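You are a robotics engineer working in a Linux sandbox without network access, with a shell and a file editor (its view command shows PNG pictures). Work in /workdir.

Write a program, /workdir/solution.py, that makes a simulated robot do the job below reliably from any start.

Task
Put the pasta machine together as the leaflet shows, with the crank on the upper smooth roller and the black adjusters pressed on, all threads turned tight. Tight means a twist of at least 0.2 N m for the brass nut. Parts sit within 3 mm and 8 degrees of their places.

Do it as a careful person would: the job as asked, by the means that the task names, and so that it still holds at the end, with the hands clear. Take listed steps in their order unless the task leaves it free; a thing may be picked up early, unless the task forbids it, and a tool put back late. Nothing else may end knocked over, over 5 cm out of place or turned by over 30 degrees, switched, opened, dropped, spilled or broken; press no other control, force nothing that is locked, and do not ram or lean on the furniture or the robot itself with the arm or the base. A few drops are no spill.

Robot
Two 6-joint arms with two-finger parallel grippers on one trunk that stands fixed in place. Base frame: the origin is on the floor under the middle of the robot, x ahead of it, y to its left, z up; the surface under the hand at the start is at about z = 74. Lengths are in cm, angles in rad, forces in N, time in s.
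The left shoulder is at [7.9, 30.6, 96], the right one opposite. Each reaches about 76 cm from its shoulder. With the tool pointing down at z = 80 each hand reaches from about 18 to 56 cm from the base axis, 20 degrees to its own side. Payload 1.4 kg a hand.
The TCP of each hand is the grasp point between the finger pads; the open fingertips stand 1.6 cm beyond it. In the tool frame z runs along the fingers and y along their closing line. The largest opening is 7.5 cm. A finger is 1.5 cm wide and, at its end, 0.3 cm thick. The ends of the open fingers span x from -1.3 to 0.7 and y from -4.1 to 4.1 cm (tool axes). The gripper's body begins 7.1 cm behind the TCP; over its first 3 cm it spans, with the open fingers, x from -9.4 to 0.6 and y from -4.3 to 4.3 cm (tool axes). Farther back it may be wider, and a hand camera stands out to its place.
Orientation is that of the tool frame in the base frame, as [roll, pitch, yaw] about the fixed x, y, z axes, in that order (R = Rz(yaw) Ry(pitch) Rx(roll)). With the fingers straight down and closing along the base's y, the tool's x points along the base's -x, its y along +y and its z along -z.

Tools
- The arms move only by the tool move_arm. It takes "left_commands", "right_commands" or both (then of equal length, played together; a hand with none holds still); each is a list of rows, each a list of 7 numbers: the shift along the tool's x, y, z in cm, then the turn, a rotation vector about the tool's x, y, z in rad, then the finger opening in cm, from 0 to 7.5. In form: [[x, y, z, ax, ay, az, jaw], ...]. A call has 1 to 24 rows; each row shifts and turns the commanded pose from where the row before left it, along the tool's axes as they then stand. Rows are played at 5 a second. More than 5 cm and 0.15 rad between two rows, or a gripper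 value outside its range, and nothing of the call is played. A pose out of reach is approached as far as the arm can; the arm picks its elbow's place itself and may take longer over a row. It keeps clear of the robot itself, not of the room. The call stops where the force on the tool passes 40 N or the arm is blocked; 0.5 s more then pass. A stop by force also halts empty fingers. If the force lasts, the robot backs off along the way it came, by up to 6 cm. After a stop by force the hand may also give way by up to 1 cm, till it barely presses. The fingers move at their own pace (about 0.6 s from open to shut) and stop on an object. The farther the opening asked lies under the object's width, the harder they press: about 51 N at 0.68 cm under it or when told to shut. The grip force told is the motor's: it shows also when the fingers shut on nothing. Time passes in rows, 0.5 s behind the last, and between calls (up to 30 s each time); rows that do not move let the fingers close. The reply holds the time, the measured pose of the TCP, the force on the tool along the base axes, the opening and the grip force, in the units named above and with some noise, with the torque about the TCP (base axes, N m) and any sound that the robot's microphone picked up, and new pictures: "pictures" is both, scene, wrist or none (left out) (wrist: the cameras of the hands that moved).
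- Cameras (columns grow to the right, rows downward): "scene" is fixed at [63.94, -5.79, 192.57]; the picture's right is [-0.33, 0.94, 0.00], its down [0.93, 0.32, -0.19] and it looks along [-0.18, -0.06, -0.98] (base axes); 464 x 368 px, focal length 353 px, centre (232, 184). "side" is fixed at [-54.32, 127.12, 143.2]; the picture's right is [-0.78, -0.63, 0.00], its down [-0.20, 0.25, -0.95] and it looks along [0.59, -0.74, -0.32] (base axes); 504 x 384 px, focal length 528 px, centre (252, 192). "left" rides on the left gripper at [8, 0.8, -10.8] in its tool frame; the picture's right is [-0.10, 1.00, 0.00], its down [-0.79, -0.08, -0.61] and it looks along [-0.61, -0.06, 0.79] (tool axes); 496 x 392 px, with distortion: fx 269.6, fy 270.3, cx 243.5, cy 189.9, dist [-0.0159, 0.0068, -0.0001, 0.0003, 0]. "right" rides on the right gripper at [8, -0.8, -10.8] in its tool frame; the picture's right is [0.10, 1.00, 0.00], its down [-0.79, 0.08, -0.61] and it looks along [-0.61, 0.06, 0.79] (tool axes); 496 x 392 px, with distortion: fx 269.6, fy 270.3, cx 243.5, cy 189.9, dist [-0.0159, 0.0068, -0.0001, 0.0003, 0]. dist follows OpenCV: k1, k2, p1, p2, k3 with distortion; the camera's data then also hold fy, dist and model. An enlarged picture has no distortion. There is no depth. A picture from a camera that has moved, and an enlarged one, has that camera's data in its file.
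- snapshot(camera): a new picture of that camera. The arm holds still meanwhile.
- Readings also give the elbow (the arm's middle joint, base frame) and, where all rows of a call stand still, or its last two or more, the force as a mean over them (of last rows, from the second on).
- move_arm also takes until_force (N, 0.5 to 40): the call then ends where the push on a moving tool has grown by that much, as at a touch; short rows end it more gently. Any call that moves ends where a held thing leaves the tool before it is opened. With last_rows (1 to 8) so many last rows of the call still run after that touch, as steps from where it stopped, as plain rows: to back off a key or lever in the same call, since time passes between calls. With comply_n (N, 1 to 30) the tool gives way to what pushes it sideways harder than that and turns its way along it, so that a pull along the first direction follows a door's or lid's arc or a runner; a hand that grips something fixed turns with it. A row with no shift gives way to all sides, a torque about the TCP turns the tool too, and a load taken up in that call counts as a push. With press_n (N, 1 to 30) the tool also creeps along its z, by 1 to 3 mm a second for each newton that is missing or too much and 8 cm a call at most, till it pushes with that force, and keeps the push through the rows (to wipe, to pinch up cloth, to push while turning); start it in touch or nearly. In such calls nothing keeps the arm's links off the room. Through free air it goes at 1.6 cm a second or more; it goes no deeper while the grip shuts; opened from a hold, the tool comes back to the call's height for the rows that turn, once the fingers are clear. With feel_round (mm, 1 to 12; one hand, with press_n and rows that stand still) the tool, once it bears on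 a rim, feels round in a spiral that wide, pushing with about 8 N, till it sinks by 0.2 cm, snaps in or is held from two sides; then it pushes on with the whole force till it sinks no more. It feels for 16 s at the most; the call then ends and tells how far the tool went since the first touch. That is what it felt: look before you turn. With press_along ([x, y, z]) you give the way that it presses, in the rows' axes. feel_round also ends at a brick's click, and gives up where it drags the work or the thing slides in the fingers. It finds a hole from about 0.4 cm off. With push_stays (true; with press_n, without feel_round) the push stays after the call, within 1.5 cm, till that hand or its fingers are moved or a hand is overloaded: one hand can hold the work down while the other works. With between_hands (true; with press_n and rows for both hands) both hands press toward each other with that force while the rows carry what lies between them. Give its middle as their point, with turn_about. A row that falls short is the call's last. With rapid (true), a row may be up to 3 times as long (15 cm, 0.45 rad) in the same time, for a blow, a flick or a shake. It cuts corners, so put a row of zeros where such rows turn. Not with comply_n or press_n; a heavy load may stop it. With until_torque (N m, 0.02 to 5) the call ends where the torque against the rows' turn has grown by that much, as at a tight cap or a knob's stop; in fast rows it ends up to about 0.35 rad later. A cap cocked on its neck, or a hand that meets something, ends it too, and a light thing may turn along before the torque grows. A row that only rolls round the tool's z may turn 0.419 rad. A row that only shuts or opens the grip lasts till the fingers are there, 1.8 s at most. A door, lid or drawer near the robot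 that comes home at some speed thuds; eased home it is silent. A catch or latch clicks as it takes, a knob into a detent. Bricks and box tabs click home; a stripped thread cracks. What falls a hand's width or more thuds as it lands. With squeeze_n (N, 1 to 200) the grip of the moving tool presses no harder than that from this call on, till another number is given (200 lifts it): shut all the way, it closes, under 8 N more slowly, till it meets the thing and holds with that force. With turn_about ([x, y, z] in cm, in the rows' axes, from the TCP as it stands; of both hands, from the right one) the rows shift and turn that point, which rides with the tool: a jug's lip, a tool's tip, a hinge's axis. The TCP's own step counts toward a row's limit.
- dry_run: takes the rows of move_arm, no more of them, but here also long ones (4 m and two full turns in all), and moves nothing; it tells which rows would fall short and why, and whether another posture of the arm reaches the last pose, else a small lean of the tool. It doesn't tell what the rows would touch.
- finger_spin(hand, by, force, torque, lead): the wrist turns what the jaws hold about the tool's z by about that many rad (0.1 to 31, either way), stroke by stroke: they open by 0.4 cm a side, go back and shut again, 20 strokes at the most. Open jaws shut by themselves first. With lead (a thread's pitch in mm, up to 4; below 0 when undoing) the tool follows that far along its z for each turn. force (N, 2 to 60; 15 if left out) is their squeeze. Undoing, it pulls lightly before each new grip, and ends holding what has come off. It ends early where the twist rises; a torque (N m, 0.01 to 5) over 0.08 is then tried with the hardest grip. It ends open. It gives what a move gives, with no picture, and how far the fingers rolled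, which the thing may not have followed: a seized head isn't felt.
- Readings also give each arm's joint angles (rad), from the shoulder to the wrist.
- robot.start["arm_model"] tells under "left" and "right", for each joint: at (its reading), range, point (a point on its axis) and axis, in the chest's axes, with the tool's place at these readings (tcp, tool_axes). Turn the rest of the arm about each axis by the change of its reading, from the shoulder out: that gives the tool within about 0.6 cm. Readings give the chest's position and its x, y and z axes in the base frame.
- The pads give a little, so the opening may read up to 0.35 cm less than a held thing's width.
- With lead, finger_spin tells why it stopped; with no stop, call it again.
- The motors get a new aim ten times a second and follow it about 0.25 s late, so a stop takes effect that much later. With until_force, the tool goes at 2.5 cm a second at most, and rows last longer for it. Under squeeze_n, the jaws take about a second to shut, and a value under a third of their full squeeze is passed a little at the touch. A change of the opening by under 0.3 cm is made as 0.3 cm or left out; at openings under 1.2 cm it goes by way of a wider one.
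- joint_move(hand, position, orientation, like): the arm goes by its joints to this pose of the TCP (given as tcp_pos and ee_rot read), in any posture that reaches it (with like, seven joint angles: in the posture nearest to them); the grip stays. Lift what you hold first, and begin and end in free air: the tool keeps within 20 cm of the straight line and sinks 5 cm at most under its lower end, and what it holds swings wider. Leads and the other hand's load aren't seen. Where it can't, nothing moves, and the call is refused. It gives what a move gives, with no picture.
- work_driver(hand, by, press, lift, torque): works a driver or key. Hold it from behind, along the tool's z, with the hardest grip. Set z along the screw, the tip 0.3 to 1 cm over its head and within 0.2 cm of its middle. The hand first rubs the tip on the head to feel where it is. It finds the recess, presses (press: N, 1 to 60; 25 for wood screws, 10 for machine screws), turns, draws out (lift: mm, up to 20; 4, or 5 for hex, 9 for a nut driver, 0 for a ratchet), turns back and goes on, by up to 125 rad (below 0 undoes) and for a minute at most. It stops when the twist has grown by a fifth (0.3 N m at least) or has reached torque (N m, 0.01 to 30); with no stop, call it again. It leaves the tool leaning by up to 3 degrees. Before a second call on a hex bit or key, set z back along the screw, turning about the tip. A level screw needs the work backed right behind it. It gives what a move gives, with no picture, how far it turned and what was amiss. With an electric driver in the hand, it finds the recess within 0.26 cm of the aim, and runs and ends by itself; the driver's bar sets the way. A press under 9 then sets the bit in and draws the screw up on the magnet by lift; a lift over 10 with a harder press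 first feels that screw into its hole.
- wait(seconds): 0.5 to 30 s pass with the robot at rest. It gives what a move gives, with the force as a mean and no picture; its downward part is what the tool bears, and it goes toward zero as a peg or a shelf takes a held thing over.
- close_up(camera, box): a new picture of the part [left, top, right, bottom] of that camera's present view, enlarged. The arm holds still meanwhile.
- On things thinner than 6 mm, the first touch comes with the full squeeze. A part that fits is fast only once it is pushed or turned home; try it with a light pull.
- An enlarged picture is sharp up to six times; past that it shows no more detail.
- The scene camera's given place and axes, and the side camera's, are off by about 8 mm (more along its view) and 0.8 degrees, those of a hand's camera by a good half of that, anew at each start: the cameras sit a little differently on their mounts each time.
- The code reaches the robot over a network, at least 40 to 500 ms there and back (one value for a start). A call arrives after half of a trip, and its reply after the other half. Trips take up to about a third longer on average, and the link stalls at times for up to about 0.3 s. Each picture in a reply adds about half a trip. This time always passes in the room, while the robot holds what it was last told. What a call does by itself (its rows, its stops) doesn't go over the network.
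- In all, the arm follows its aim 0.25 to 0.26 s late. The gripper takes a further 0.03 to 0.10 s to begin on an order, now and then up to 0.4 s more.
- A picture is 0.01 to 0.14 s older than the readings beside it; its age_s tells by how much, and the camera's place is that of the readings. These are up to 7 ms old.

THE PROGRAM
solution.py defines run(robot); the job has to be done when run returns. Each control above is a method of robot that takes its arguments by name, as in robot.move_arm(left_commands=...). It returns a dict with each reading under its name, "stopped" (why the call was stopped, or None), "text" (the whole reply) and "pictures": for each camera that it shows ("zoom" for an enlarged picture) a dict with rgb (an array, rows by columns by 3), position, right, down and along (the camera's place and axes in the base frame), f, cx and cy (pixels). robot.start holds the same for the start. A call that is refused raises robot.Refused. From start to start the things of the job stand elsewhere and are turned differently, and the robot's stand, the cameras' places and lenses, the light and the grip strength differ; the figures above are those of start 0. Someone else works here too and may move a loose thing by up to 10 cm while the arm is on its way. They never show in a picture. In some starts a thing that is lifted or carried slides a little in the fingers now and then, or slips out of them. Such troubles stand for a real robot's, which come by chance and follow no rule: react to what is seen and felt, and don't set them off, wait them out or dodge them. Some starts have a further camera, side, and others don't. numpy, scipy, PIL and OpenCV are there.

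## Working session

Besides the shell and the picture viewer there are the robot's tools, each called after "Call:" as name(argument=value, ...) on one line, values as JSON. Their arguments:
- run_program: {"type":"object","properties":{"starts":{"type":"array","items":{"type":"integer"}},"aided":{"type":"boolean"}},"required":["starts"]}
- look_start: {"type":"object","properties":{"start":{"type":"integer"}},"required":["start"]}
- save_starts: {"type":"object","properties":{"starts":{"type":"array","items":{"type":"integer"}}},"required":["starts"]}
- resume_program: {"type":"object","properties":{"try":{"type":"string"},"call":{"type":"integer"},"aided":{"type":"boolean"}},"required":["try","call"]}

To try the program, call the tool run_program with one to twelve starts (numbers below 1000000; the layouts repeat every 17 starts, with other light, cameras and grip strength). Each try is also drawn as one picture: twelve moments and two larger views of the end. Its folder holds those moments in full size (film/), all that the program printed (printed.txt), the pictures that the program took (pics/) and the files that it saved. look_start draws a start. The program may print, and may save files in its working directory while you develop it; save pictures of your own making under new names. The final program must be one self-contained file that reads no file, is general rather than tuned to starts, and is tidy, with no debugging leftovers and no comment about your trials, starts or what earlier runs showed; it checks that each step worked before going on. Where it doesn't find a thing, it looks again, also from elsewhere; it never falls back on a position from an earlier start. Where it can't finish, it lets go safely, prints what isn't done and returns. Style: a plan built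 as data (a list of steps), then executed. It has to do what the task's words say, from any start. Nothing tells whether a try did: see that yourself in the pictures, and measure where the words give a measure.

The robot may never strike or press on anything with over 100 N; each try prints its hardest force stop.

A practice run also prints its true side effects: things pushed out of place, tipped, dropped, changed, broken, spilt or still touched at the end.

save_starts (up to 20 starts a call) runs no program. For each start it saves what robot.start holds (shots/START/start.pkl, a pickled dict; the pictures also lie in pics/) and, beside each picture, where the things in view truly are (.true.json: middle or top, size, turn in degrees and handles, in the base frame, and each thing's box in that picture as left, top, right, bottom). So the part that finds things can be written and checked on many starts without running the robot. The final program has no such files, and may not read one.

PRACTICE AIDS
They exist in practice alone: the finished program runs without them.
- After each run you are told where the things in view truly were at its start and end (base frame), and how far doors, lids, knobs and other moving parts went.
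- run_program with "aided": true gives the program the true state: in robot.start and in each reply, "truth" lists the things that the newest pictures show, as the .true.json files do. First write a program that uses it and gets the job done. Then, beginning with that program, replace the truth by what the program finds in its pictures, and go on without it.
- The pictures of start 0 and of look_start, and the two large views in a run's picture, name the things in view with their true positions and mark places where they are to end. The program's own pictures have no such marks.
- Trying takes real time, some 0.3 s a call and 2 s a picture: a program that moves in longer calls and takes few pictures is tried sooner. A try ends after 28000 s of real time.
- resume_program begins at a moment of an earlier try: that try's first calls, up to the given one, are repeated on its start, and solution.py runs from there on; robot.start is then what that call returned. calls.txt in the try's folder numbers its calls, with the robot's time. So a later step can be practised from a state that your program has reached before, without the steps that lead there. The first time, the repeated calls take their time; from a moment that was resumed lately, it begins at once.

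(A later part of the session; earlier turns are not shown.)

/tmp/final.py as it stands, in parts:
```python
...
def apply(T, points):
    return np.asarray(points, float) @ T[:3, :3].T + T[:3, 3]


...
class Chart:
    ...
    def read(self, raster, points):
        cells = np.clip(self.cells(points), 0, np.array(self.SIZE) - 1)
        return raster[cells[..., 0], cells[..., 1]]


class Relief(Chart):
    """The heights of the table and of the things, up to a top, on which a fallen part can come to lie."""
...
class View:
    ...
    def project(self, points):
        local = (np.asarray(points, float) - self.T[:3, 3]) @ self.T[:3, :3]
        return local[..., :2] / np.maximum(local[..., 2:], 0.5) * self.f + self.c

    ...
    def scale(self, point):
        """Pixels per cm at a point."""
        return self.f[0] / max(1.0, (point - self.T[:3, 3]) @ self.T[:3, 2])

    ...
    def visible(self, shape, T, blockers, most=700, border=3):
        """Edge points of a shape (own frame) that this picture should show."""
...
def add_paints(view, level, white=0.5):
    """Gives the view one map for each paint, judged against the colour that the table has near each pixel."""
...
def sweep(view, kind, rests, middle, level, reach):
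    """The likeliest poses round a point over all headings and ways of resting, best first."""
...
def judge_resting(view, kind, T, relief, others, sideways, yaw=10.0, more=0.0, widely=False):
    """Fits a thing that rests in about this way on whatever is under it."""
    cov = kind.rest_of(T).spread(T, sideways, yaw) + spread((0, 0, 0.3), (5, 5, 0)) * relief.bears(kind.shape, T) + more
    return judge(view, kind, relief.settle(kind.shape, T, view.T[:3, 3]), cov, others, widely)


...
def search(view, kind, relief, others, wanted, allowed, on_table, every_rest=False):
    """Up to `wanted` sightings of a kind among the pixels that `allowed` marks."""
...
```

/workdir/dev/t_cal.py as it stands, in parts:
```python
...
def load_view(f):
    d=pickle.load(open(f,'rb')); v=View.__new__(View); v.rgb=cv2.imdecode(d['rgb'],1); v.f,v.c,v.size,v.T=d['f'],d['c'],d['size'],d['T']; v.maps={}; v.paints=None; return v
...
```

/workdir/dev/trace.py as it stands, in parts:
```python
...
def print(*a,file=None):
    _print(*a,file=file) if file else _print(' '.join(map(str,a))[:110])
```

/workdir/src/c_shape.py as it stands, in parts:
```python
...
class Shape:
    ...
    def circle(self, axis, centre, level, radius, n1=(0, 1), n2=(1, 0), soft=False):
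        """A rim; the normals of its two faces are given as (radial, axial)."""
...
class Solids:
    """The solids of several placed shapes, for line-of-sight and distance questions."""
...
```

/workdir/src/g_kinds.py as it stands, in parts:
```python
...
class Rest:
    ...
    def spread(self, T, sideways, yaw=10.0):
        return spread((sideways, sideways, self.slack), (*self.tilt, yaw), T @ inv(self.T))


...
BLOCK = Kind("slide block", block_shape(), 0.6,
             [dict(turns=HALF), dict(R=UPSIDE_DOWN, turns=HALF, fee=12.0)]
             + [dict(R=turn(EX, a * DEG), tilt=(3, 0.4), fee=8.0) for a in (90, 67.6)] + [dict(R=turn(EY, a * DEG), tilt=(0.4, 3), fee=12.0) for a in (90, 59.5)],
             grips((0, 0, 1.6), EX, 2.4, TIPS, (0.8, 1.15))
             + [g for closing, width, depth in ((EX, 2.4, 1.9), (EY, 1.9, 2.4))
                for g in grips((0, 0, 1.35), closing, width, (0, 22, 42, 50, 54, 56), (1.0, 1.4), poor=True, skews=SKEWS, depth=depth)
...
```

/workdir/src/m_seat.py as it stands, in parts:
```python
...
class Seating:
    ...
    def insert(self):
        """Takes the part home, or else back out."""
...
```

View /tmp/v.jpg

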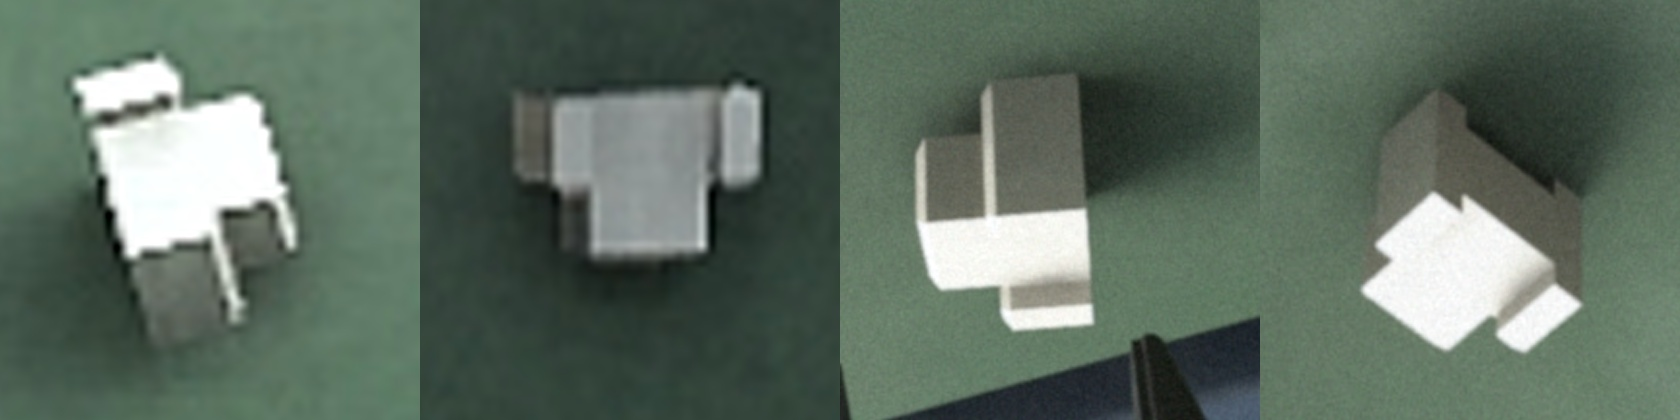

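```bash
cd /workdir; cat src/f_find.py; sed -n 1,200p src/e_view.py | grep -n "def \|^class " 
```

```text
# ---------------------------------------------------------------- finding things by paint and edges

def stitch(whole, tiles):
    """One large picture from enlarged tiles, each brought to the brightness of the whole."""
    zoom = tiles[0]["f"] / whole["f"]
    size = tuple(int(n * zoom) for n in whole["rgb"].shape[1::-1])
    cx, cy = whole["cx"] * zoom, whole["cy"] * zoom
    grow = np.array([[zoom, 0, (zoom - 1) / 2], [0, zoom, (zoom - 1) / 2]])
    coarse = cv2.warpAffine(whole["rgb"], grow, size, flags=cv2.INTER_CUBIC)
    out = coarse.copy()
    for tile in tiles:
        place = np.array([[1, 0, cx - tile["cx"]], [0, 1, cy - tile["cy"]]])
        under = cv2.warpAffine(coarse, place, tile["rgb"].shape[1::-1], flags=cv2.WARP_INVERSE_MAP)
        gain = np.median((under[::4, ::4] + 1.0) / (tile["rgb"][::4, ::4] + 1.0), axis=(0, 1))
        cv2.warpAffine(np.clip(tile["rgb"] * gain, 0, 255).astype(np.uint8), place, size, out, cv2.INTER_LINEAR, cv2.BORDER_TRANSPARENT)
    return dict(tiles[0], rgb=out, cx=cx, cy=cy)


def add_paints(view, level, white=0.5):
    """Gives the view one map for each paint, judged against the colour that the table has near each pixel."""
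    shrink = max(2.0, view.size[0] / 200)
    small = np.log(cv2.resize(view.rgb, None, fx=1 / shrink, fy=1 / shrink, interpolation=cv2.INTER_AREA).astype(np.float32) + 4)
    hue = small[..., ::2] - small[..., 1:2]
    green = hue[(hue.max(2) < -0.03) & (hue.sum(2) < -0.18) & (small[..., 1] > 3.2)]
    typical = np.median(green, 0) if len(green) > 50 else np.array([-0.2, -0.16])
    weight = cv2.erode((np.linalg.norm(hue - typical, axis=2) < 0.11).astype(np.float32), np.ones((3, 3)))
    sigma = min(40.0, 4.5 * view.scale(view.on_level(view.size / 2, level)) / shrink)
    for _ in range(2):
        overall = (small * weight[..., None]).sum((0, 1)) / max(weight.sum(), 1)
        field = cv2.GaussianBlur((small - overall) * weight[..., None], (0, 0), sigma)
        field = overall + field / (cv2.GaussianBlur(weight, (0, 0), sigma)[..., None] + 1e-3)
        rest = small - field
        weight = ((np.linalg.norm(rest[..., ::2] - rest[..., 1:2], axis=2) < 0.1) & (np.abs(rest[..., 1]) < 0.3)).astype(np.float32)
    field = cv2.resize(field.astype(np.float32), tuple(view.size))
    r, g, b = (np.log(cv2.GaussianBlur(view.rgb[..., k].astype(np.float32), (0, 0), 1.0) + 4) - field[..., k] for k in range(3))
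    white = np.minimum(white, 0.55 * (math.log(244) - field.mean(2)))
    light, red, blue = (r + g + b) / 3, r - g, b - g
    rise = lambda x, low, high: np.clip((x - low) / (high - low), 0, 1)
    near = lambda x, y, radius: rise(np.hypot(red - x, blue - y), 1.5 * radius, 0.7 * radius)
    neutral, glare = near(0.2, 0.16, 0.13), rise(view.rgb.min(2).astype(np.float32), 235, 250)
    view.paints = np.zeros((7, *light.shape), np.uint8)
    view.paints[TABLE] = 255 * near(0, 0, 0.1)
    view.paints[STEEL] = 255 * np.maximum(neutral * rise(light, -0.25, 0.15), glare)
    view.paints[WHITE] = 255 * np.maximum(neutral * rise(light, white - 0.15, white + 0.15), glare)
    view.paints[BLACK] = 255 * near(0.2, 0.18, 0.16) * rise(light, 0.05, -0.3)
    brass = rise(red, 0.1, 0.2) * rise(red, 0.7, 0.55) * rise(blue, -0.05, -0.2)
    dazzling = rise(view.rgb[..., 1].astype(np.float32), 215, 235) * rise(cv2.blur(brass, (2 * round(sigma * shrink / 4) + 1,) * 2), 0.03, 0.07)
    view.paints[BRASS] = 255 * np.maximum(brass, dazzling)
    view.paints[RED] = 255 * rise(red, 0.55, 0.72)
    view.paints[WOOD] = 255 * near(0.42, 0.04, 0.14)
    return view


def likeness(view):
    return cv2.resize(view.tones, (464, 368), interpolation=cv2.INTER_AREA)


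def changes(view, earlier):
    """The pixels at which a fixed camera's view differs from an earlier likeness."""
    difference = likeness(view) - earlier
    marked = np.linalg.norm(difference - np.median(difference, (0, 1)), axis=2) > 0.13
    return cv2.resize(cv2.dilate(marked.astype(np.uint8), np.ones((5, 5))), tuple(view.size)) > 0


def paint_match(view, shape, T, shifts=((0, 0),), blockers=None):
    """Share of the shape's spots that show their paint, for each pixel shift."""
    points, paints = apply(T, shape.spots), shape.paints
    weights = 1 / np.sqrt(np.bincount(paints)[paints])
    whole = weights.sum()
    if blockers is not None:
        shown = ~blockers.hidden(view.T[:3, 3], points) & view.inside(view.project(points), 0)
        points, paints, weights = points[shown], paints[shown], weights[shown]
    x, y = np.moveaxis(np.clip(np.round(view.project(points)[:, None] + shifts), 0, view.size - 1).astype(int), 2, 0)
    return weights @ view.paints[paints[:, None], y, x] / 255 / max(weights.sum(), 0.5 * whole)


class Sighting:
    """A pose at which a picture seems to show a thing of some kind; lead is what speaks for this end over the other."""

    def __init__(self, kind, T, cov, score, paint=1.0, lead=0.0):
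        self.kind, self.T, self.cov, self.score, self.paint, self.lead = kind, T, cov, score, paint, lead
        self.centre = apply(T, kind.shape.centre)


def reversed_pose(T, centre):
    return nudge(T, np.array([0, 0, 0, 0, 0, math.pi]), centre)


def locate(view, shape, T, cov, centre, others, widely=True):
    """The best fit of one shape among others that may hide it, given a prior round T."""
    hiding, bodies = [Body(s, P, matched=False) for s, P in others], []
    for start in [T] + (scatter(view, shape, T, cov, centre, others) if widely else []):
        body = Body(shape, Unknown(T, cov, centre))
        body.where.T = start
        fit([(view, None)], [body] + hiding, (9, 6, 4, 3, 2) if start is T else (5, 4, 3, 2))
        bodies.append(body)
    return max(bodies, key=lambda body: body.support - 0.003 * body.where.strain)


def gear_evidence(view, T, others):
    """How far a picture speaks for a roller's black gear being at the end where this pose has it."""
    blockers, evidence = Solids(others + [(SPINDLE, T)]), 0.0
    for sign in (1, -1):
        points = apply(T, GEAR * sign)
        shown = ~blockers.hidden(view.T[:3, 3], points) & view.inside(view.project(points), 0)
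        evidence += sign * np.mean(shown * (view.marks(view.paints[BLACK], points) / 255 - 0.4))
    return evidence


def judge(view, kind, T, cov, others, widely=False):
    """Fits one thing into a view, starting at T, and rates how well edges and paint agree.

    From close by, clear edges make up for paint, and in a low view paint tells nothing: the sides mirror the table."""
    shape = kind.shape
    middle = apply(T, shape.centre)
    part = view.crop(middle, 1.4 * shape.radius + 1.5 + 1.5 * widely, max(14.0 + 12 * widely, 90 / shape.radius))
    near = [(s, P) for s, P in others if np.linalg.norm(apply(P, s.centre) - middle) < s.radius + shape.radius + 12]
    body = locate(part, shape, T, cov, middle, near, widely)
    paint = paint_match(part, shape, body.T, blockers=Solids(near))[0]
    if widely:
        paint = float(np.clip(5 * (body.support - 0.65) + 5 * view.grazes(middle), paint, 1))
    shown = body.seen / max(1, len(part.visible(shape, body.T, Solids([(shape, body.T)]))))
    score = body.support * min(1.0, 0.2 + 0.35 * widely + paint) * min(1.0, 0.5 + shown) - 0.002 * body.where.strain
    lead = gear_evidence(part, body.T, near) if kind in (RIBBED, SMOOTH) else 0.0
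    return Sighting(kind, body.T, body.where.cov, score + 0.3 * lead * paint, paint, lead)


def pin_evidence(view, T, others):
    """For each of the four flips in which a top bar fills the same space, how far a picture speaks for its pin being there."""
    evidence = []
    for P in T @ FLIPS:
        middle = apply(P, PIN.centre)
        part, pin = view.crop(middle, 1.6, 45.0), Body(PIN, Unknown(P, spread(0.05, 0.3), middle))
        whole = len(part.visible(PIN, P, Solids([(PIN, P)]), border=-1000))
        fit([(part, None)], [pin] + [Body(s, Q, matched=False) for s, Q in [(BAR.shape, P)] + others], (4, 3, 2))
        evidence.append((pin.support - 0.27) * min(1.0, pin.seen / max(whole, 1)))
    return np.array(evidence)


def sweep(view, kind, rests, middle, level, reach):
    """The likeliest poses round a point over all headings and ways of resting, best first."""
    shape = kind.shape
    part = view.crop(middle, shape.radius * 1.2 + reach, max(3.0, min(12.0, 40 / shape.radius)))
    scale, found = part.scale(middle), []
    blur = 3 if shape.radius * scale > 30 else 2
    for number, rest in rests:
        count = max(1, round(rest.turns * min(10.0, shape.radius * scale / (1.4 * blur))))
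        for yaw in np.arange(count) * rest.turns / count:
            T = turn(EZ, yaw) @ rest.T
            centre = apply(T, shape.centre) + (0, 0, level)
            T = moved(T, part.on_level(part.project(middle), centre[2]) - centre + (0, 0, level))
            edges = shape.contour(apply(inv(T), part.T[:3, 3]))
            edges = edges[np.linspace(0, len(edges) - 1, 90).astype(int)]
            shifts, score = part.slide(*part.normals(apply(T, edges[:, :3]), edges[:, 3:] @ T[:3, :3].T), int(reach * scale) + blur, blur)
            score = score * (0.2 + paint_match(part, shape, T, shifts))
            k = score.argmax()
            step = part.on_level(part.project(middle) + shifts[k], centre[2]) - part.on_level(part.project(middle), centre[2])
            found.append((score[k], number, yaw, moved(T, step)))
    found.sort(key=lambda item: -item[0])
    kept = []
    for item in found:
        if all(item[1] != other[1] or abs(wrap(item[2] - other[2])) > 0.4 for other in kept) and item[0] > 0.75 * found[0][0]:
            kept.append(item)
    return [(score, number, T) for score, number, _, T in kept]


def taken_up(view, placed):
    """The pixels that known things fill; where the base has changed its looks, something may lie on it."""
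    return view.mask((s, T) for s, T in placed if s is not BASE.shape) | view.mask((s, T) for s, T in placed if s is BASE.shape) & ~view.changed


def judge_resting(view, kind, T, relief, others, sideways, yaw=10.0, more=0.0, widely=False):
    """Fits a thing that rests in about this way on whatever is under it."""
    cov = kind.rest_of(T).spread(T, sideways, yaw) + spread((0, 0, 0.3), (5, 5, 0)) * relief.bears(kind.shape, T) + more
    return judge(view, kind, relief.settle(kind.shape, T, view.T[:3, 3]), cov, others, widely)


def aloft(view, sighting, relief, others):
    """A sighting of a long part, or one of it lying across tall things if that fits as well."""
    shape, ray = sighting.kind.shape, sighting.centre - view.T[:3, 3]
    for height, top in ((9.5, 10.2), (12.0, 12.5)):
        upper, T = Relief(relief.level, relief.placed, top), moved(sighting.T, ray / ray[2] * (relief.level + height + 1 - sighting.centre[2]))
        if shape.radius > 3 and np.mean(upper.under(shape, T)[1] > relief.level + height - 1.5) > 0.08:
            rival = judge_resting(view, sighting.kind, T, upper, others, 1.5)
            if rival.score > sighting.score - 0.03:
                return rival
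    return sighting


def erase(view, placed):
    """Takes the paints of known things out of a view, so that nothing else is made of them."""
    for shape, T in placed:
        covered = cv2.dilate(taken_up(view, [(shape, T)]).astype(np.uint8), np.ones((3, 3))) > 0
        for paint in {*shape.paints, *([WHITE] if STEEL in shape.paints else [])}:
            view.paints[paint][covered] = 0


def search(view, kind, relief, others, wanted, allowed, on_table, every_rest=False):
    """Up to `wanted` sightings of a kind among the pixels that `allowed` marks."""
    shape, level, view = kind.shape, relief.level, copy.copy(view)
    view.paints = view.paints.copy()
    shrink = max(1.0, view.scale(view.on_level(view.size / 2, level)) / 5)
    small = lambda image: cv2.resize(image, None, fx=1 / shrink, fy=1 / shrink, interpolation=cv2.INTER_AREA)
    grown = lambda mask: cv2.dilate(small(mask.astype(np.uint8) * 255), np.ones((3, 3))) > 0
    paint = small(view.paints[shape.paints[0]]) / 255 * small(allowed.astype(np.uint8))
    solid = [(s, T) for s, T in others if WOOD not in s.paints[:1]]
    paint[grown(taken_up(view, solid))] = 0
    rests = list(enumerate(kind.rests if every_rest else kind.rests[:1]))
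    found = []
    for _ in range(2 * wanted + 14):
        density = cv2.GaussianBlur(paint, (0, 0), 4 * kind.girth)
        y, x = np.unravel_index(density.argmax(), density.shape)
        if density[y, x] < 0.22 or sum(s.score > 0.7 for s in found) >= wanted:
            break
        middle = view.on_level((np.array([x, y]) + 0.5) * shrink, level + apply(kind.rests[0].T, shape.centre)[2])
        around = others + [(shape, s.T) for s in found if s.score > 0.6]
        guesses = [g for g in sweep(view, kind, rests, middle, level, max(1.2, 0.85 * shape.radius))[:2 + len(rests)] if g[0] > 0.3]
        tries = [judge_resting(view, kind, T, relief, around, 1.5) for _, _, T in guesses]
        for sighting, (rough, _, _) in zip(tries, guesses):
            sighting.score = max(sighting.score, min(0.55, 0.7 * rough) * (sighting.paint > 0.4))
        best = max(tries, key=lambda s: s.score, default=None)
        if best is not None and kind.rest_of(best.T).turns > 4:
            best = max(best, judge_resting(view, kind, reversed_pose(best.T, best.centre), relief, around, 1.0), key=lambda s: s.score)
        if best is not None and relief.placed:
            best = aloft(view, best, relief, around)
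        cv2.circle(paint, (int(x), int(y)), round(5 * max(1.5, 0.4 * shape.radius)), 0, -1)
        if best is not None and best.score > 0.4 and on_table(best.centre) and view.marks(allowed, apply(best.T, shape.spots)).mean() > 0.3:
            found.append(best)
            if best.score > 0.6:
                paint[grown(view.mask([(shape, best.T)]))] = 0
            if best.score > 0.68:
                erase(view, [(shape, best.T)])
    kept = []
    for sighting in sorted(found, key=lambda s: -s.score):
        taken = Solids(solid + [(shape, s.T) for s in kept])
        if np.mean(taken.distance(apply(sighting.T, shape.spots)) < 0) < 0.3:
            kept.append(sighting)
    return kept[:wanted]
3:def camera_pose(picture):
8:def nudge(T, step, centre=None):
15:def offset_of(T, reference, centre=None):
21:class View:
26:    def __init__(self, picture, T=None):
39:    def tones(self):
45:    def crop(self, point, radius, most=math.inf):
59:    def project(self, points):
63:    def inside(self, pixels, border=3):
66:    def marks(self, mask, points):
71:    def rays(self, pixels):
75:    def on_level(self, pixels, z):
79:    def scale(self, point):
83:    def grazes(self, point):
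87:    def mask(self, placed):
95:    def visible(self, shape, T, blockers, most=700, border=3):
108:    def normals(self, points, directions):
113:    def edge_profile(self, pixels, normals, reach):
125:    def match(self, pixels, normals, reach):
136:    def response(self, blur):
152:    def bins(self, normals):
155:    def slide(self, pixels, normals, reach, blur):
163:class Unknown:
166:    def __init__(self, T, cov, centre=None):
173:    def offset(self):
177:    def strain(self):
181:    def pivot(self):
185:def spread(shifts, turns, R=None):
194:class Body:
197:    def __init__(self, shape, where, carrier=None, matched=True):
```

```bash
cd /workdir; cat dev/trace.py | head -90; cat dev/t_lean.py | head -50
```

```text
import pickle, sys, os, traceback
np.set_printoptions(precision=2,suppress=True,linewidth=200)
cv2.setNumThreads(1)
_LOG=open('log.txt','w',buffering=1); _REC=open('rec.pkl','wb'); _T0=time.time(); _N=[0,0,0.0]
def trace(*a): print('c%d p%d t%.0f'%tuple(_N),*a,file=_LOG)
def record(*a): pickle.dump(a,_REC); _REC.flush()
class Counted:
    def __init__(s,r): s.r=r; s.start=r.start; s.Refused=r.Refused
    def __getattr__(s,n):
        def call(**k):
            _N[0]+=1; out=getattr(s.r,n)(**k); _N[1]+=bool(out.get('pictures')); _N[2]=out.get('time',_N[2])
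            odd=[l for l in out.get('text','').split('\n') if l and not l.startswith(('time','left_','right_','chest','stops so','left joints','right joints','picture','zoom','camera'))]
            if odd and n!='close_up' and n!='snapshot': trace('TEXT',odd,repr(out.get('heard')))
            return out
        return call
def _names():
    d={id(v):k for k,v in globals().items() if isinstance(v,(type,Kind,Shape)) and getattr(v,'__module__',__name__)==__name__}
    d.update({id(v.shape):k+'.shape' for k,v in globals().items() if isinstance(v,Kind)}); d.update({id(s):'SEATS[%d]'%k for k,s in enumerate(SEATS)}); return d
def checkpoint(world,tag):
    if isinstance(tag,list): world._done=tag; tag=len(tag)
    names=_names()
    class P(pickle.Pickler):
        def persistent_id(s,o): return 'ROBOT' if o is world.robot else names.get(id(o))
        def reducer_override(s,o):
            return (getattr,(type(o),'__new__')) if False else NotImplemented
    with open('state_%d.pkl'%_N[0],'wb') as f: P(f,protocol=1).dump(world)
    trace('CHECKPOINT',tag,'real %.0f cpu %.0f'%(time.time()-_T0,time.process_time()))
def restore(robot,f):
    class U(pickle.Unpickler):
        def persistent_load(s,n): return robot if n=='ROBOT' else eval(n)
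    return U(open(f,'rb')).load()
_run=run
def main(robot): _run(robot)
def resume(robot,f):
    world=restore(robot,f); plan=make_plan(); carry_out(world,plan,{plan[k] for k in world._done})
def run(robot):
    try: main(Counted(robot))
    except Exception: trace(traceback.format_exc()); print('CRASH')
    import resource; trace('END real %.0f cpu %.0f rss %d'%(time.time()-_T0,time.process_time(),resource.getrusage(0).ru_maxrss/1024))
def snap(tag,view,bodies):
    os.makedirs('ov',exist_ok=True); im=view.rgb[:,:,::-1].copy(); bl=Solids((b.shape,b.T) for b in bodies)
    for b in bodies:
        if b.matched:
            e=view.visible(b.shape,b.T,bl,250)
            for p in view.project(apply(b.T,e[:,:3])): cv2.circle(im,(int(p[0]*8),int(p[1]*8)),5,(255,255,0),-1,cv2.LINE_AA,3)
    cv2.imwrite('ov/%04d_%s.jpg'%(_N[0],tag.replace(' ','_')),im)
    names=_names()
    pickle.dump(dict(rgb=cv2.imencode('.jpg',view.rgb,[cv2.IMWRITE_JPEG_QUALITY,96,cv2.IMWRITE_JPEG_SAMPLING_FACTOR,cv2.IMWRITE_JPEG_SAMPLING_FACTOR_444])[1],f=view.f,c=view.c,size=view.size,T=view.T,
        bodies=[(names.get(id(b.shape)) or b.shape.solid_list,b.T,b.matched) for b in bodies]),open('ov/%04d_%s.pkl'%(_N[0],tag.replace(' ','_')),'wb'))
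def record_view(v):
    w=copy.copy(v); w.maps={}; w.paints=None; d=dict(w.__dict__); d['rgb']=cv2.imencode('.jpg',v.rgb,[cv2.IMWRITE_JPEG_QUALITY,97,cv2.IMWRITE_JPEG_SAMPLING_FACTOR,cv2.IMWRITE_JPEG_SAMPLING_FACTOR_444])[1]
    pickle.dump(d,open('view_%d.pkl'%_N[0],'wb'))
_print=print
def print(*a,file=None):
    _print(*a,file=file) if file else _print(' '.join(map(str,a))[:110])
from t_cal import *
import time
def again(run,c,name,state):
    w=restore(f'../runs/{run}/state_{state}.pkl'); v,bodies=loadsnap(f'../runs/{run}/ov/{c:04d}_{name}.pkl'); add_paints(v,w.level,white=.1)
    kind=next(k for k in KIT if k.shape is bodies[0].shape); others=[(b.shape,b.T) for b in bodies[1:]]; centre=apply(bodies[0].T,kind.shape.centre); relief=Relief(w.level); t0=time.time(); out=[]
    for rest in enumerate(kind.rests):
        for _,_,T in sweep(v,kind,[rest],centre,w.level,2.5)[:2]:
            s=judge_resting(v,kind,T,relief,others,1.0,6.0,spread(.2,.4),True); out.append((round(s.score,2),rest[0],kind.rests.index(kind.rest_of(s.T))))
    print(c,sorted(out)[::-1][:6],'%.1fs'%(time.time()-t0))
for c in (357,416,482,484,505,507): again('054_start108',c,'slide_block',434)
for c in (383,523):
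    w=restore('../runs/054_start108/state_%d.pkl'%(434 if c>434 else 353)); v=loadview(f'../runs/054_start108/view_{c}.pkl',w.level); w.overview=lambda:v
    for a in w.arms.values(): a.solids=lambda:[]
    t0=time.time(); w.survey(); print(c,[(t.centre.round(1),round(t.score,2),BLOCK.rests.index(BLOCK.rest_of(t.T))) for t in w.loose(BLOCK)],time.time()-t0)
```

```bash
cd /workdir; cat > /tmp/c115.py <<'E'
import sys; sys.path.insert(0,'/workdir/dev')
import os; os.chdir('/workdir/dev')
from t_cal import *
def draw(v,p,T,shape,half=2.5,size=420):
    c=v.project(np.array(p,float)); s=half*v.scale(np.array(p,float))
    M=np.array([[size/2/s,0,size/2-c[0]*size/2/s],[0,size/2/s,size/2-c[1]*size/2/s]])
    im=cv2.warpAffine(v.rgb,M,(size,size),flags=cv2.INTER_CUBIC)
    e=v.visible(shape,T,Solids([(shape,T)]),300)
    for q in v.project(apply(T,e[:,:3]))@M[:,:2].T+M[:,2]: cv2.circle(im,(int(q[0]*8),int(q[1]*8)),9,(255,0,0),-1,cv2.LINE_AA,3)
    return im
ims=[]
for f,p in (('view_644',(52.3,56.6,75)),('view_644',(74.2,-3.1,75)),('ov/0410_slide_block',(51.6,57.4,75)),('ov/0412_slide_block',(51.6,57.4,75))):
    v=load_view(f'../runs/055_start115/{f}.pkl'); add_paints(v,74.0,white=.1); relief=Relief(73.97); p=np.array(p,float)
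    out=[]
    for rest in enumerate(BLOCK.rests):
        for sc,_,T in sweep(v,BLOCK,[rest],p,73.97,2.5)[:2]:
            s=judge_resting(v,BLOCK,T,relief,[],1.0,6.0,spread(.2,.4),True); out.append((round(s.score,2),rest[0],round(sc,2),s))
    out.sort(key=lambda a:-a[0]); print(f,[o[:3] for o in out[:6]])
    ims.append(draw(v,p,out[0][3].T,BLOCK.shape))
cv2.imwrite('/tmp/v.jpg',np.hstack(ims)[:,:,::-1])
E
python3 /tmp/c115.py; python3 - <<'E'
import json,glob
for s in range(17):
    f=glob.glob(f'/workdir/shots/{s}/*scene*.true.json')+glob.glob(f'/workdir/shots/{s}/pics/*scene*.true.json')
    if f:
        d=json.load(open(f[0])); d=d if isinstance(d,list) else d.get('things',d)
        print(s,[t.get('size') for t in d if 'block' in t['name']][:1],[t.get('size') for t in d if 'nut' in t['name']][:1])
E
```

```text
view_644 [(np.float64(0.73), 2, np.float64(0.49)), (np.float64(0.57), 5, np.float64(0.49)), (np.float64(0.52), 4, np.float64(0.46)), (np.float64(0.49), 0, np.float64(0.45)), (np.float64(0.49), 0, np.float64(0.41)), (np.float64(0.49), 2, np.float64(0.51))]
view_644 [(np.float64(0.81), 3, np.float64(0.54)), (np.float64(0.58), 2, np.float64(0.36)), (np.float64(0.47), 4, np.float64(0.37)), (np.float64(0.45), 1, np.float64(0.37)), (np.float64(0.44), 0, np.float64(0.35)), (np.float64(0.44), 0, np.float64(0.33))]
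ov/0410_slide_block [(np.float64(0.82), 2, np.float64(0.4)), (np.float64(0.49), 2, np.float64(0.46)), (np.float64(0.46), 0, np.float64(0.36)), (np.float64(0.4), 4, np.float64(0.44)), (np.float64(0.35), 4, np.float64(0.36)), (np.float64(0.34), 3, np.float64(0.41))]
ov/0412_slide_block [(np.float64(0.42), 2, np.float64(0.3)), (np.float64(0.33), 0, np.float64(0.26)), (np.float64(0.32), 4, np.float64(0.32)), (np.float64(0.3), 3, np.float64(0.29)), (np.float64(0.29), 1, np.float64(0.23)), (np.float64(0.28), 0, np.float64(0.29))]
0 [[2.4, 1.9, 2.0]] [[2.5, 2.5, 1.9]]
1 [[2.4, 1.9, 2.0]] [[2.5, 2.5, 1.9]]
2 [[2.4, 1.9, 2.0]] [[2.5, 2.5, 1.9]]
3 [[2.4, 1.9, 2.0]] [[2.5, 2.5, 1.9]]
4 [[2.4, 1.9, 2.0]] [[2.5, 2.5, 1.9]]
5 [[2.4, 1.9, 2.0]] [[2.5, 2.5, 1.9]]
6 [[2.4, 1.9, 2.0]] [[2.5, 2.5, 1.9]]
7 [[2.4, 1.9, 2.0]] [[2.5, 2.5, 1.9]]
8 [[2.4, 1.9, 2.0]] [[2.5, 2.5, 1.9]]
9 [[2.4, 1.9, 2.0]] [[2.5, 2.5, 1.9]]
10 [[2.4, 1.9, 2.0]] [[2.5, 2.5, 1.9]]
11 [[2.4, 1.9, 2.0]] [[2.5, 2.5, 1.9]]
12 [[2.4, 1.9, 2.0]] [[2.5, 2.5, 1.9]]
13 [[2.4, 1.9, 2.0]] [[2.5, 2.5, 1.9]]
14 [[2.4, 1.9, 2.0]] [[2.5, 2.5, 1.9]]
15 [[2.4, 1.9, 2.0]] [[2.5, 2.5, 1.9]]
16 [[2.4, 1.9, 2.0]] [[2.5, 2.5, 1.9]]
```

View /tmp/v.jpg

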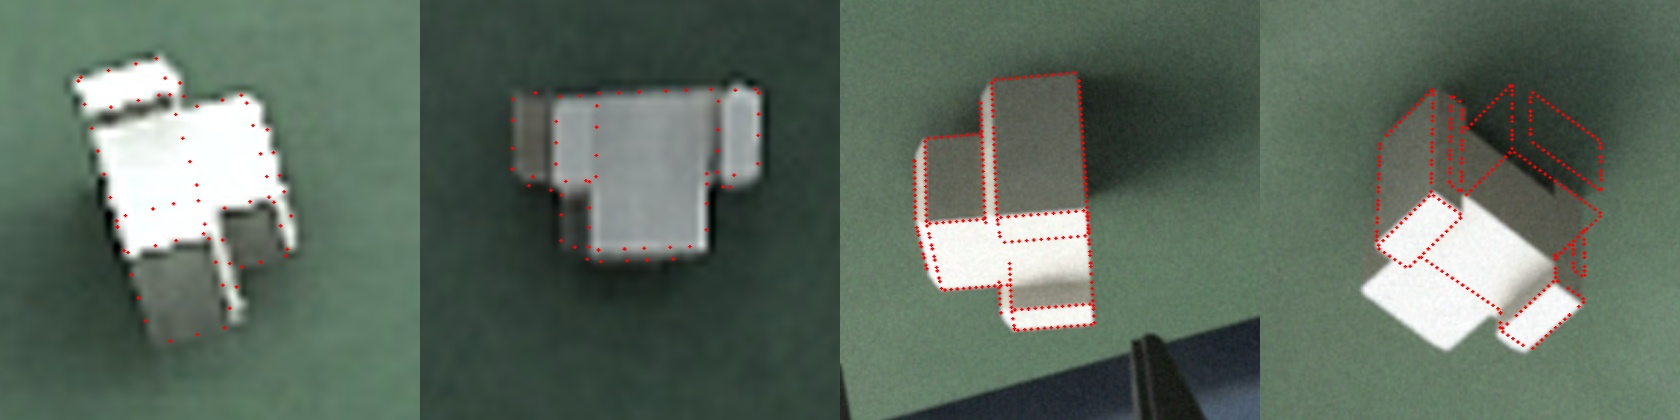

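```bash
cd /workdir; cat > dev/t_farstat.py <<'E'
import glob,re,sys,math,os
for d in sorted(glob.glob('../runs/0[4-9]*')):
    if int(d.split('/')[-1][:3])<int(sys.argv[1]) or not os.path.exists(d+'/log.txt'): continue
    L=open(d+'/log.txt').read().split('\n'); pos=None
    for k,l in enumerate(L):
        m=re.search(r' thing (slide block|brass nut|adjuster|.* roller) score.*\[\s*([-\d.]+)\s+([-\d.]+)\s+([-\d.]+)\s*\]$',l)
        if m: pos=[float(m.group(i)) for i in (2,3,4)]
        m=re.search(r' pick (left|right) (slide block|brass nut|adjuster|.* roller) off (.*)',l)
        if m and pos:
            r=math.hypot(pos[0]-7.9,pos[1]-(30.6 if m.group(1)=='left' else -30.6))
            if r>float(sys.argv[2]):
                nxt=[x for x in L[k+1:k+14] if re.search('held|TROUBLE|POOR|LOST|thing|grip',x)][:3]
                print(d[8:],l.split()[0],m.group(1),m.group(2),'r %.0f'%r,m.group(3)[-22:],'|',' | '.join(' '.join(x.split()[3:8])[:40]+(' w'+x.split()[-1] if 'width' in x else '') for x in nxt))
E
cd dev; python3 t_farstat.py 40 64 | cut -c1-230; cat t_far.py | head -40
```

```text
044_start64 c319 right slide block r 64  room 0.65 margin 0.66 | held slide block support 0.73 w1.78 | held slide block support 0.61 w1.78 | held slide block support 0.76 w1.78
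044_start64 c375 left slide block r 67  room 0.64 margin 0.35 | held slide block support 0.77 w2.9 | held slide block support 0.79 w2.9 | thing slide block score 0.95
044_start65 c574 right slide block r 68  room 1.00 margin 0.32 | held slide block support 0.81 w2.3 | held slide block support 0.74 w2.27 | thing slide block score 0.95
046_start81 c633 right slide block r 64  room 0.73 margin 0.57 | held slide block support 0.65 w1.8 | held slide block support 0.63 w1.8 | thing slide block score 0.93
046_start81 c665 left slide block r 67  room 0.61 margin 0.51 | held slide block support 0.46 w1.84 | held slide block support 0.67 w1.84 | held slide block support 0.80 w1.84
046_start81 c700 right slide block r 71  room 0.23 margin 0.24 | held slide block support 0.89 w2.38 | held slide block support 0.91 w2.38 | thing slide block score 0.98
047_start86 c356 left slide block r 66 room 0.82 margin -0.09 | thing slide block score 0.95 | TROUBLE the fingers missed the
050_start97 c80 right brass nut r 65  room 0.74 margin 0.62 | held brass nut support 0.63 w2.35 | held brass nut support 0.78 w2.35 | thing brass nut score 0.88
050_start97 c918 left adjuster r 67 room 1.50 margin -0.01 | thing adjuster score 0.62 [-1.25 | thing adjuster score 0.53 [ | thing adjuster score 0.75 [-1.38
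050_start97 c926 left adjuster r 67 room 1.45 margin -0.00 | thing adjuster score 0.75 [-1.38 | thing adjuster score 0.55 [ | thing adjuster score 0.77 [-1.47
050_start97 c936 left adjuster r 67 room 1.49 margin -0.03 | thing adjuster score 0.77 [-1.47 | thing adjuster score 0.55 [ | thing adjuster score 0.52 [-1.32
050_start97 c944 left adjuster r 67  room 1.49 margin 0.06 | thing adjuster score 0.52 [-1.32 | thing adjuster score 0.55 [ | TROUBLE no grip works for
050_start97 c952 left adjuster r 67  room 1.46 margin 0.07 | TROUBLE no grip works for
050_start97 c968 left adjuster r 64  room 1.97 margin 0.42 | held adjuster support 0.85 seen w2.24 | held adjuster support 0.86 seen w2.24 | thing adjuster score 0.92 [
050_start98 c272 right slide block r 64  room 0.69 margin 0.65 | held slide block support 0.77 w1.78 | held slide block support 0.75 w1.78 | thing slide block score 0.94
050_start98 c342 left slide block r 67  room 0.48 margin 0.51 | held slide block support 0.48 w1.84 | held slide block support 0.71 w1.84 | held slide block support 0.64 w1.82
050_start98 c376 right slide block r 71  room 0.31 margin 0.22 | TROUBLE the fingers missed the
050_start99 c436 left slide block r 67  room 0.69 margin 0.43 | TROUBLE the fingers missed the
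050_start99 c465 left slide block r 70 oom -1.45 margin -1.87 | thing slide block score 0.80 | held slide block support 0.74 w1.97 | held slide block support 0.75 w1.97
050_start99 c467 left slide block r 70  room 0.21 margin 0.22 | held slide block support 0.74 w1.97 | held slide block support 0.75 w1.97 | thing slide block score 0.95
052_start64 c58 right slide block r 64  room 0.40 margin 0.55 | held slide block support 0.67 w1.78 | held slide block support 0.53 w1.78 | held slide block support 0.78 w1.78
052_start64 c75 right slide block r 65 om -15.82 margin -0.45 | thing slide block score 0.81 | held slide block support 0.68 w1.78 | held slide block support 0.50 w1.78
052_start64 c77 right slide block r 65  room 0.34 margin 0.56 | held slide block support 0.68 w1.78 | held slide block support 0.50 w1.78 | held slide block support 0.70 w1.78
052_start64 c93 left slide block r 67  room 0.33 margin 0.37 | held slide block support 0.52 w1.91 | held slide block support 0.67 w1.91 | held slide block support 0.64 w1.91
052_start64 c127 right slide block r 71 room -0.05 margin 0.08 | held slide block support 0.77 w2.44 | held slide block support 0.74 w2.44
052_start65 c79 right brass nut r 64  room 0.43 margin 0.48 | held brass nut support 0.73 w2.35 | held brass nut support 0.69 w2.35 | held brass nut support 0.60 w2.35
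052_start65 c98 left slide block r 67  room 0.67 margin 0.20 | held slide block support 0.77 w2.89 | held slide block support 0.79 w2.89 | thing slide block score 0.79
052_start65 c116 left slide block r 70  room 0.11 margin 0.06 | TROUBLE the fingers missed the
052_start81 c86 right slide block r 64  room 0.40 margin 0.54 | held slide block support 0.77 w1.77 | TEXT ['stopped in row 24 | stopped right stopped in row
052_start81 c114 left slide block r 67  room 0.24 margin 0.37 | held slide block support 0.49 w1.87 | held slide block support 0.58 w1.87 | held slide block support 0.49 w1.87
052_start81 c131 right slide block r 71  room 0.05 margin 0.10 | held slide block support 0.64 w2.48 | held slide block support 0.56 w2.48 | held slide block support 0.67 w2.48
052_start82 c76 right slide block r 68  room 0.24 margin 0.15 | held slide block support 0.72 w2.28 | held slide block support 0.57 w2.28 | held slide block support 0.65 w2.28
052_start82 c93 left slide block r 71  room 0.16 margin 0.15 | held slide block support 0.66 w1.97 | held slide block support 0.46 w1.97 | held slide block support 0.55 w1.97
052_start98 c57 right slide block r 64  room 0.37 margin 0.54 | held slide block support 0.69 w1.78 | held slide block support 0.57 w1.78 | held slide block support 0.75 w1.78
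052_start98 c75 left slide block r 67  room 0.22 margin 0.38 | held slide block support 0.58 w1.79 | held slide block support 0.63 w1.79 | held slide block support 0.51 w1.79
052_start98 c94 right slide block r 71  room 0.05 margin 0.13 | held slide block support 0.69 w2.46 | held slide block support 0.56 w2.46 | held slide block support 0.58 w2.46
052_start99 c86 right brass nut r 64  room 0.47 margin 0.27 | held brass nut support 0.81 w2.33 | held brass nut support 0.75 w2.33 | thing slide block score 0.81
052_start99 c106 left slide block r 68  room 0.71 margin 0.19 | held slide block support 0.82 w2.83 | held slide block support 0.83 w2.83 | thing slide block score 0.71
052_start99 c121 left slide block r 70  room 0.03 margin 0.10 | held slide block support 0.42 w1.95 | held slide block support 0.71 w1.95 | held slide block support 0.45 w1.95
053_start100 c216 left smooth roller r 64  room 0.19 margin 0.16 | held smooth roller support 0.79 w2.56 | held smooth roller support 0.83 w2.56 | thing ribbed roller score 0.85
053_start101 c647 right brass nut r 65  room 0.64 margin 0.53 | held brass nut support 0.77 w2.39 | held brass nut support 0.82 w2.39 | thing brass nut score 0.94
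055_start114 c125 right brass nut r 64  room 0.51 margin 0.65 | held brass nut support 0.74 w2.36 | held brass nut support 0.70 w2.36 | held brass nut support 0.79 w2.36
055_start115 c305 right slide block r 64  room 0.41 margin 0.53 | held slide block support 0.86 w1.79 | held slide block support 0.88 w1.79 | thing slide block score 0.93
055_start115 c346 left slide block r 67  room 0.18 margin 0.36 | held slide block support 0.54 w1.96 | held slide block support 0.83 w1.96 | TEXT ['stopped in row 10
055_start115 c407 right slide block r 71 room -0.12 margin 0.10 | thing slide block score 0.49 | thing slide block score 0.41 | TROUBLE the slide block is
055_start115 c472 right slide block r 71 room -0.04 margin 0.22 | TEXT ['stopped in row 4 | stopped right stopped in row | TROUBLE the fingers missed the
055_start116 c107 right slide block r 68  room 0.07 margin 0.37 | held slide block support 0.89 w2.32 | held slide block support 0.91 w2.32 | thing side frame score 0.84
from t_plan import *
for L in range(17):
    w=true_world(L); out=[]
    for t in w.loose():
        if not t.kind.grips: continue
        r=min(np.linalg.norm(a.kin.root[:2]-t.centre[:2]) for a in w.arms.values())
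        if r>61: out.append('%s %.0f(%.0f,%.0f)'%(t.kind.name.split()[-1],r,*t.centre[:2]))
    print(L,'base',w.machine[:2,3].round(),'%.0f'%rod_reach(w,w.machine),' '.join(out))
```

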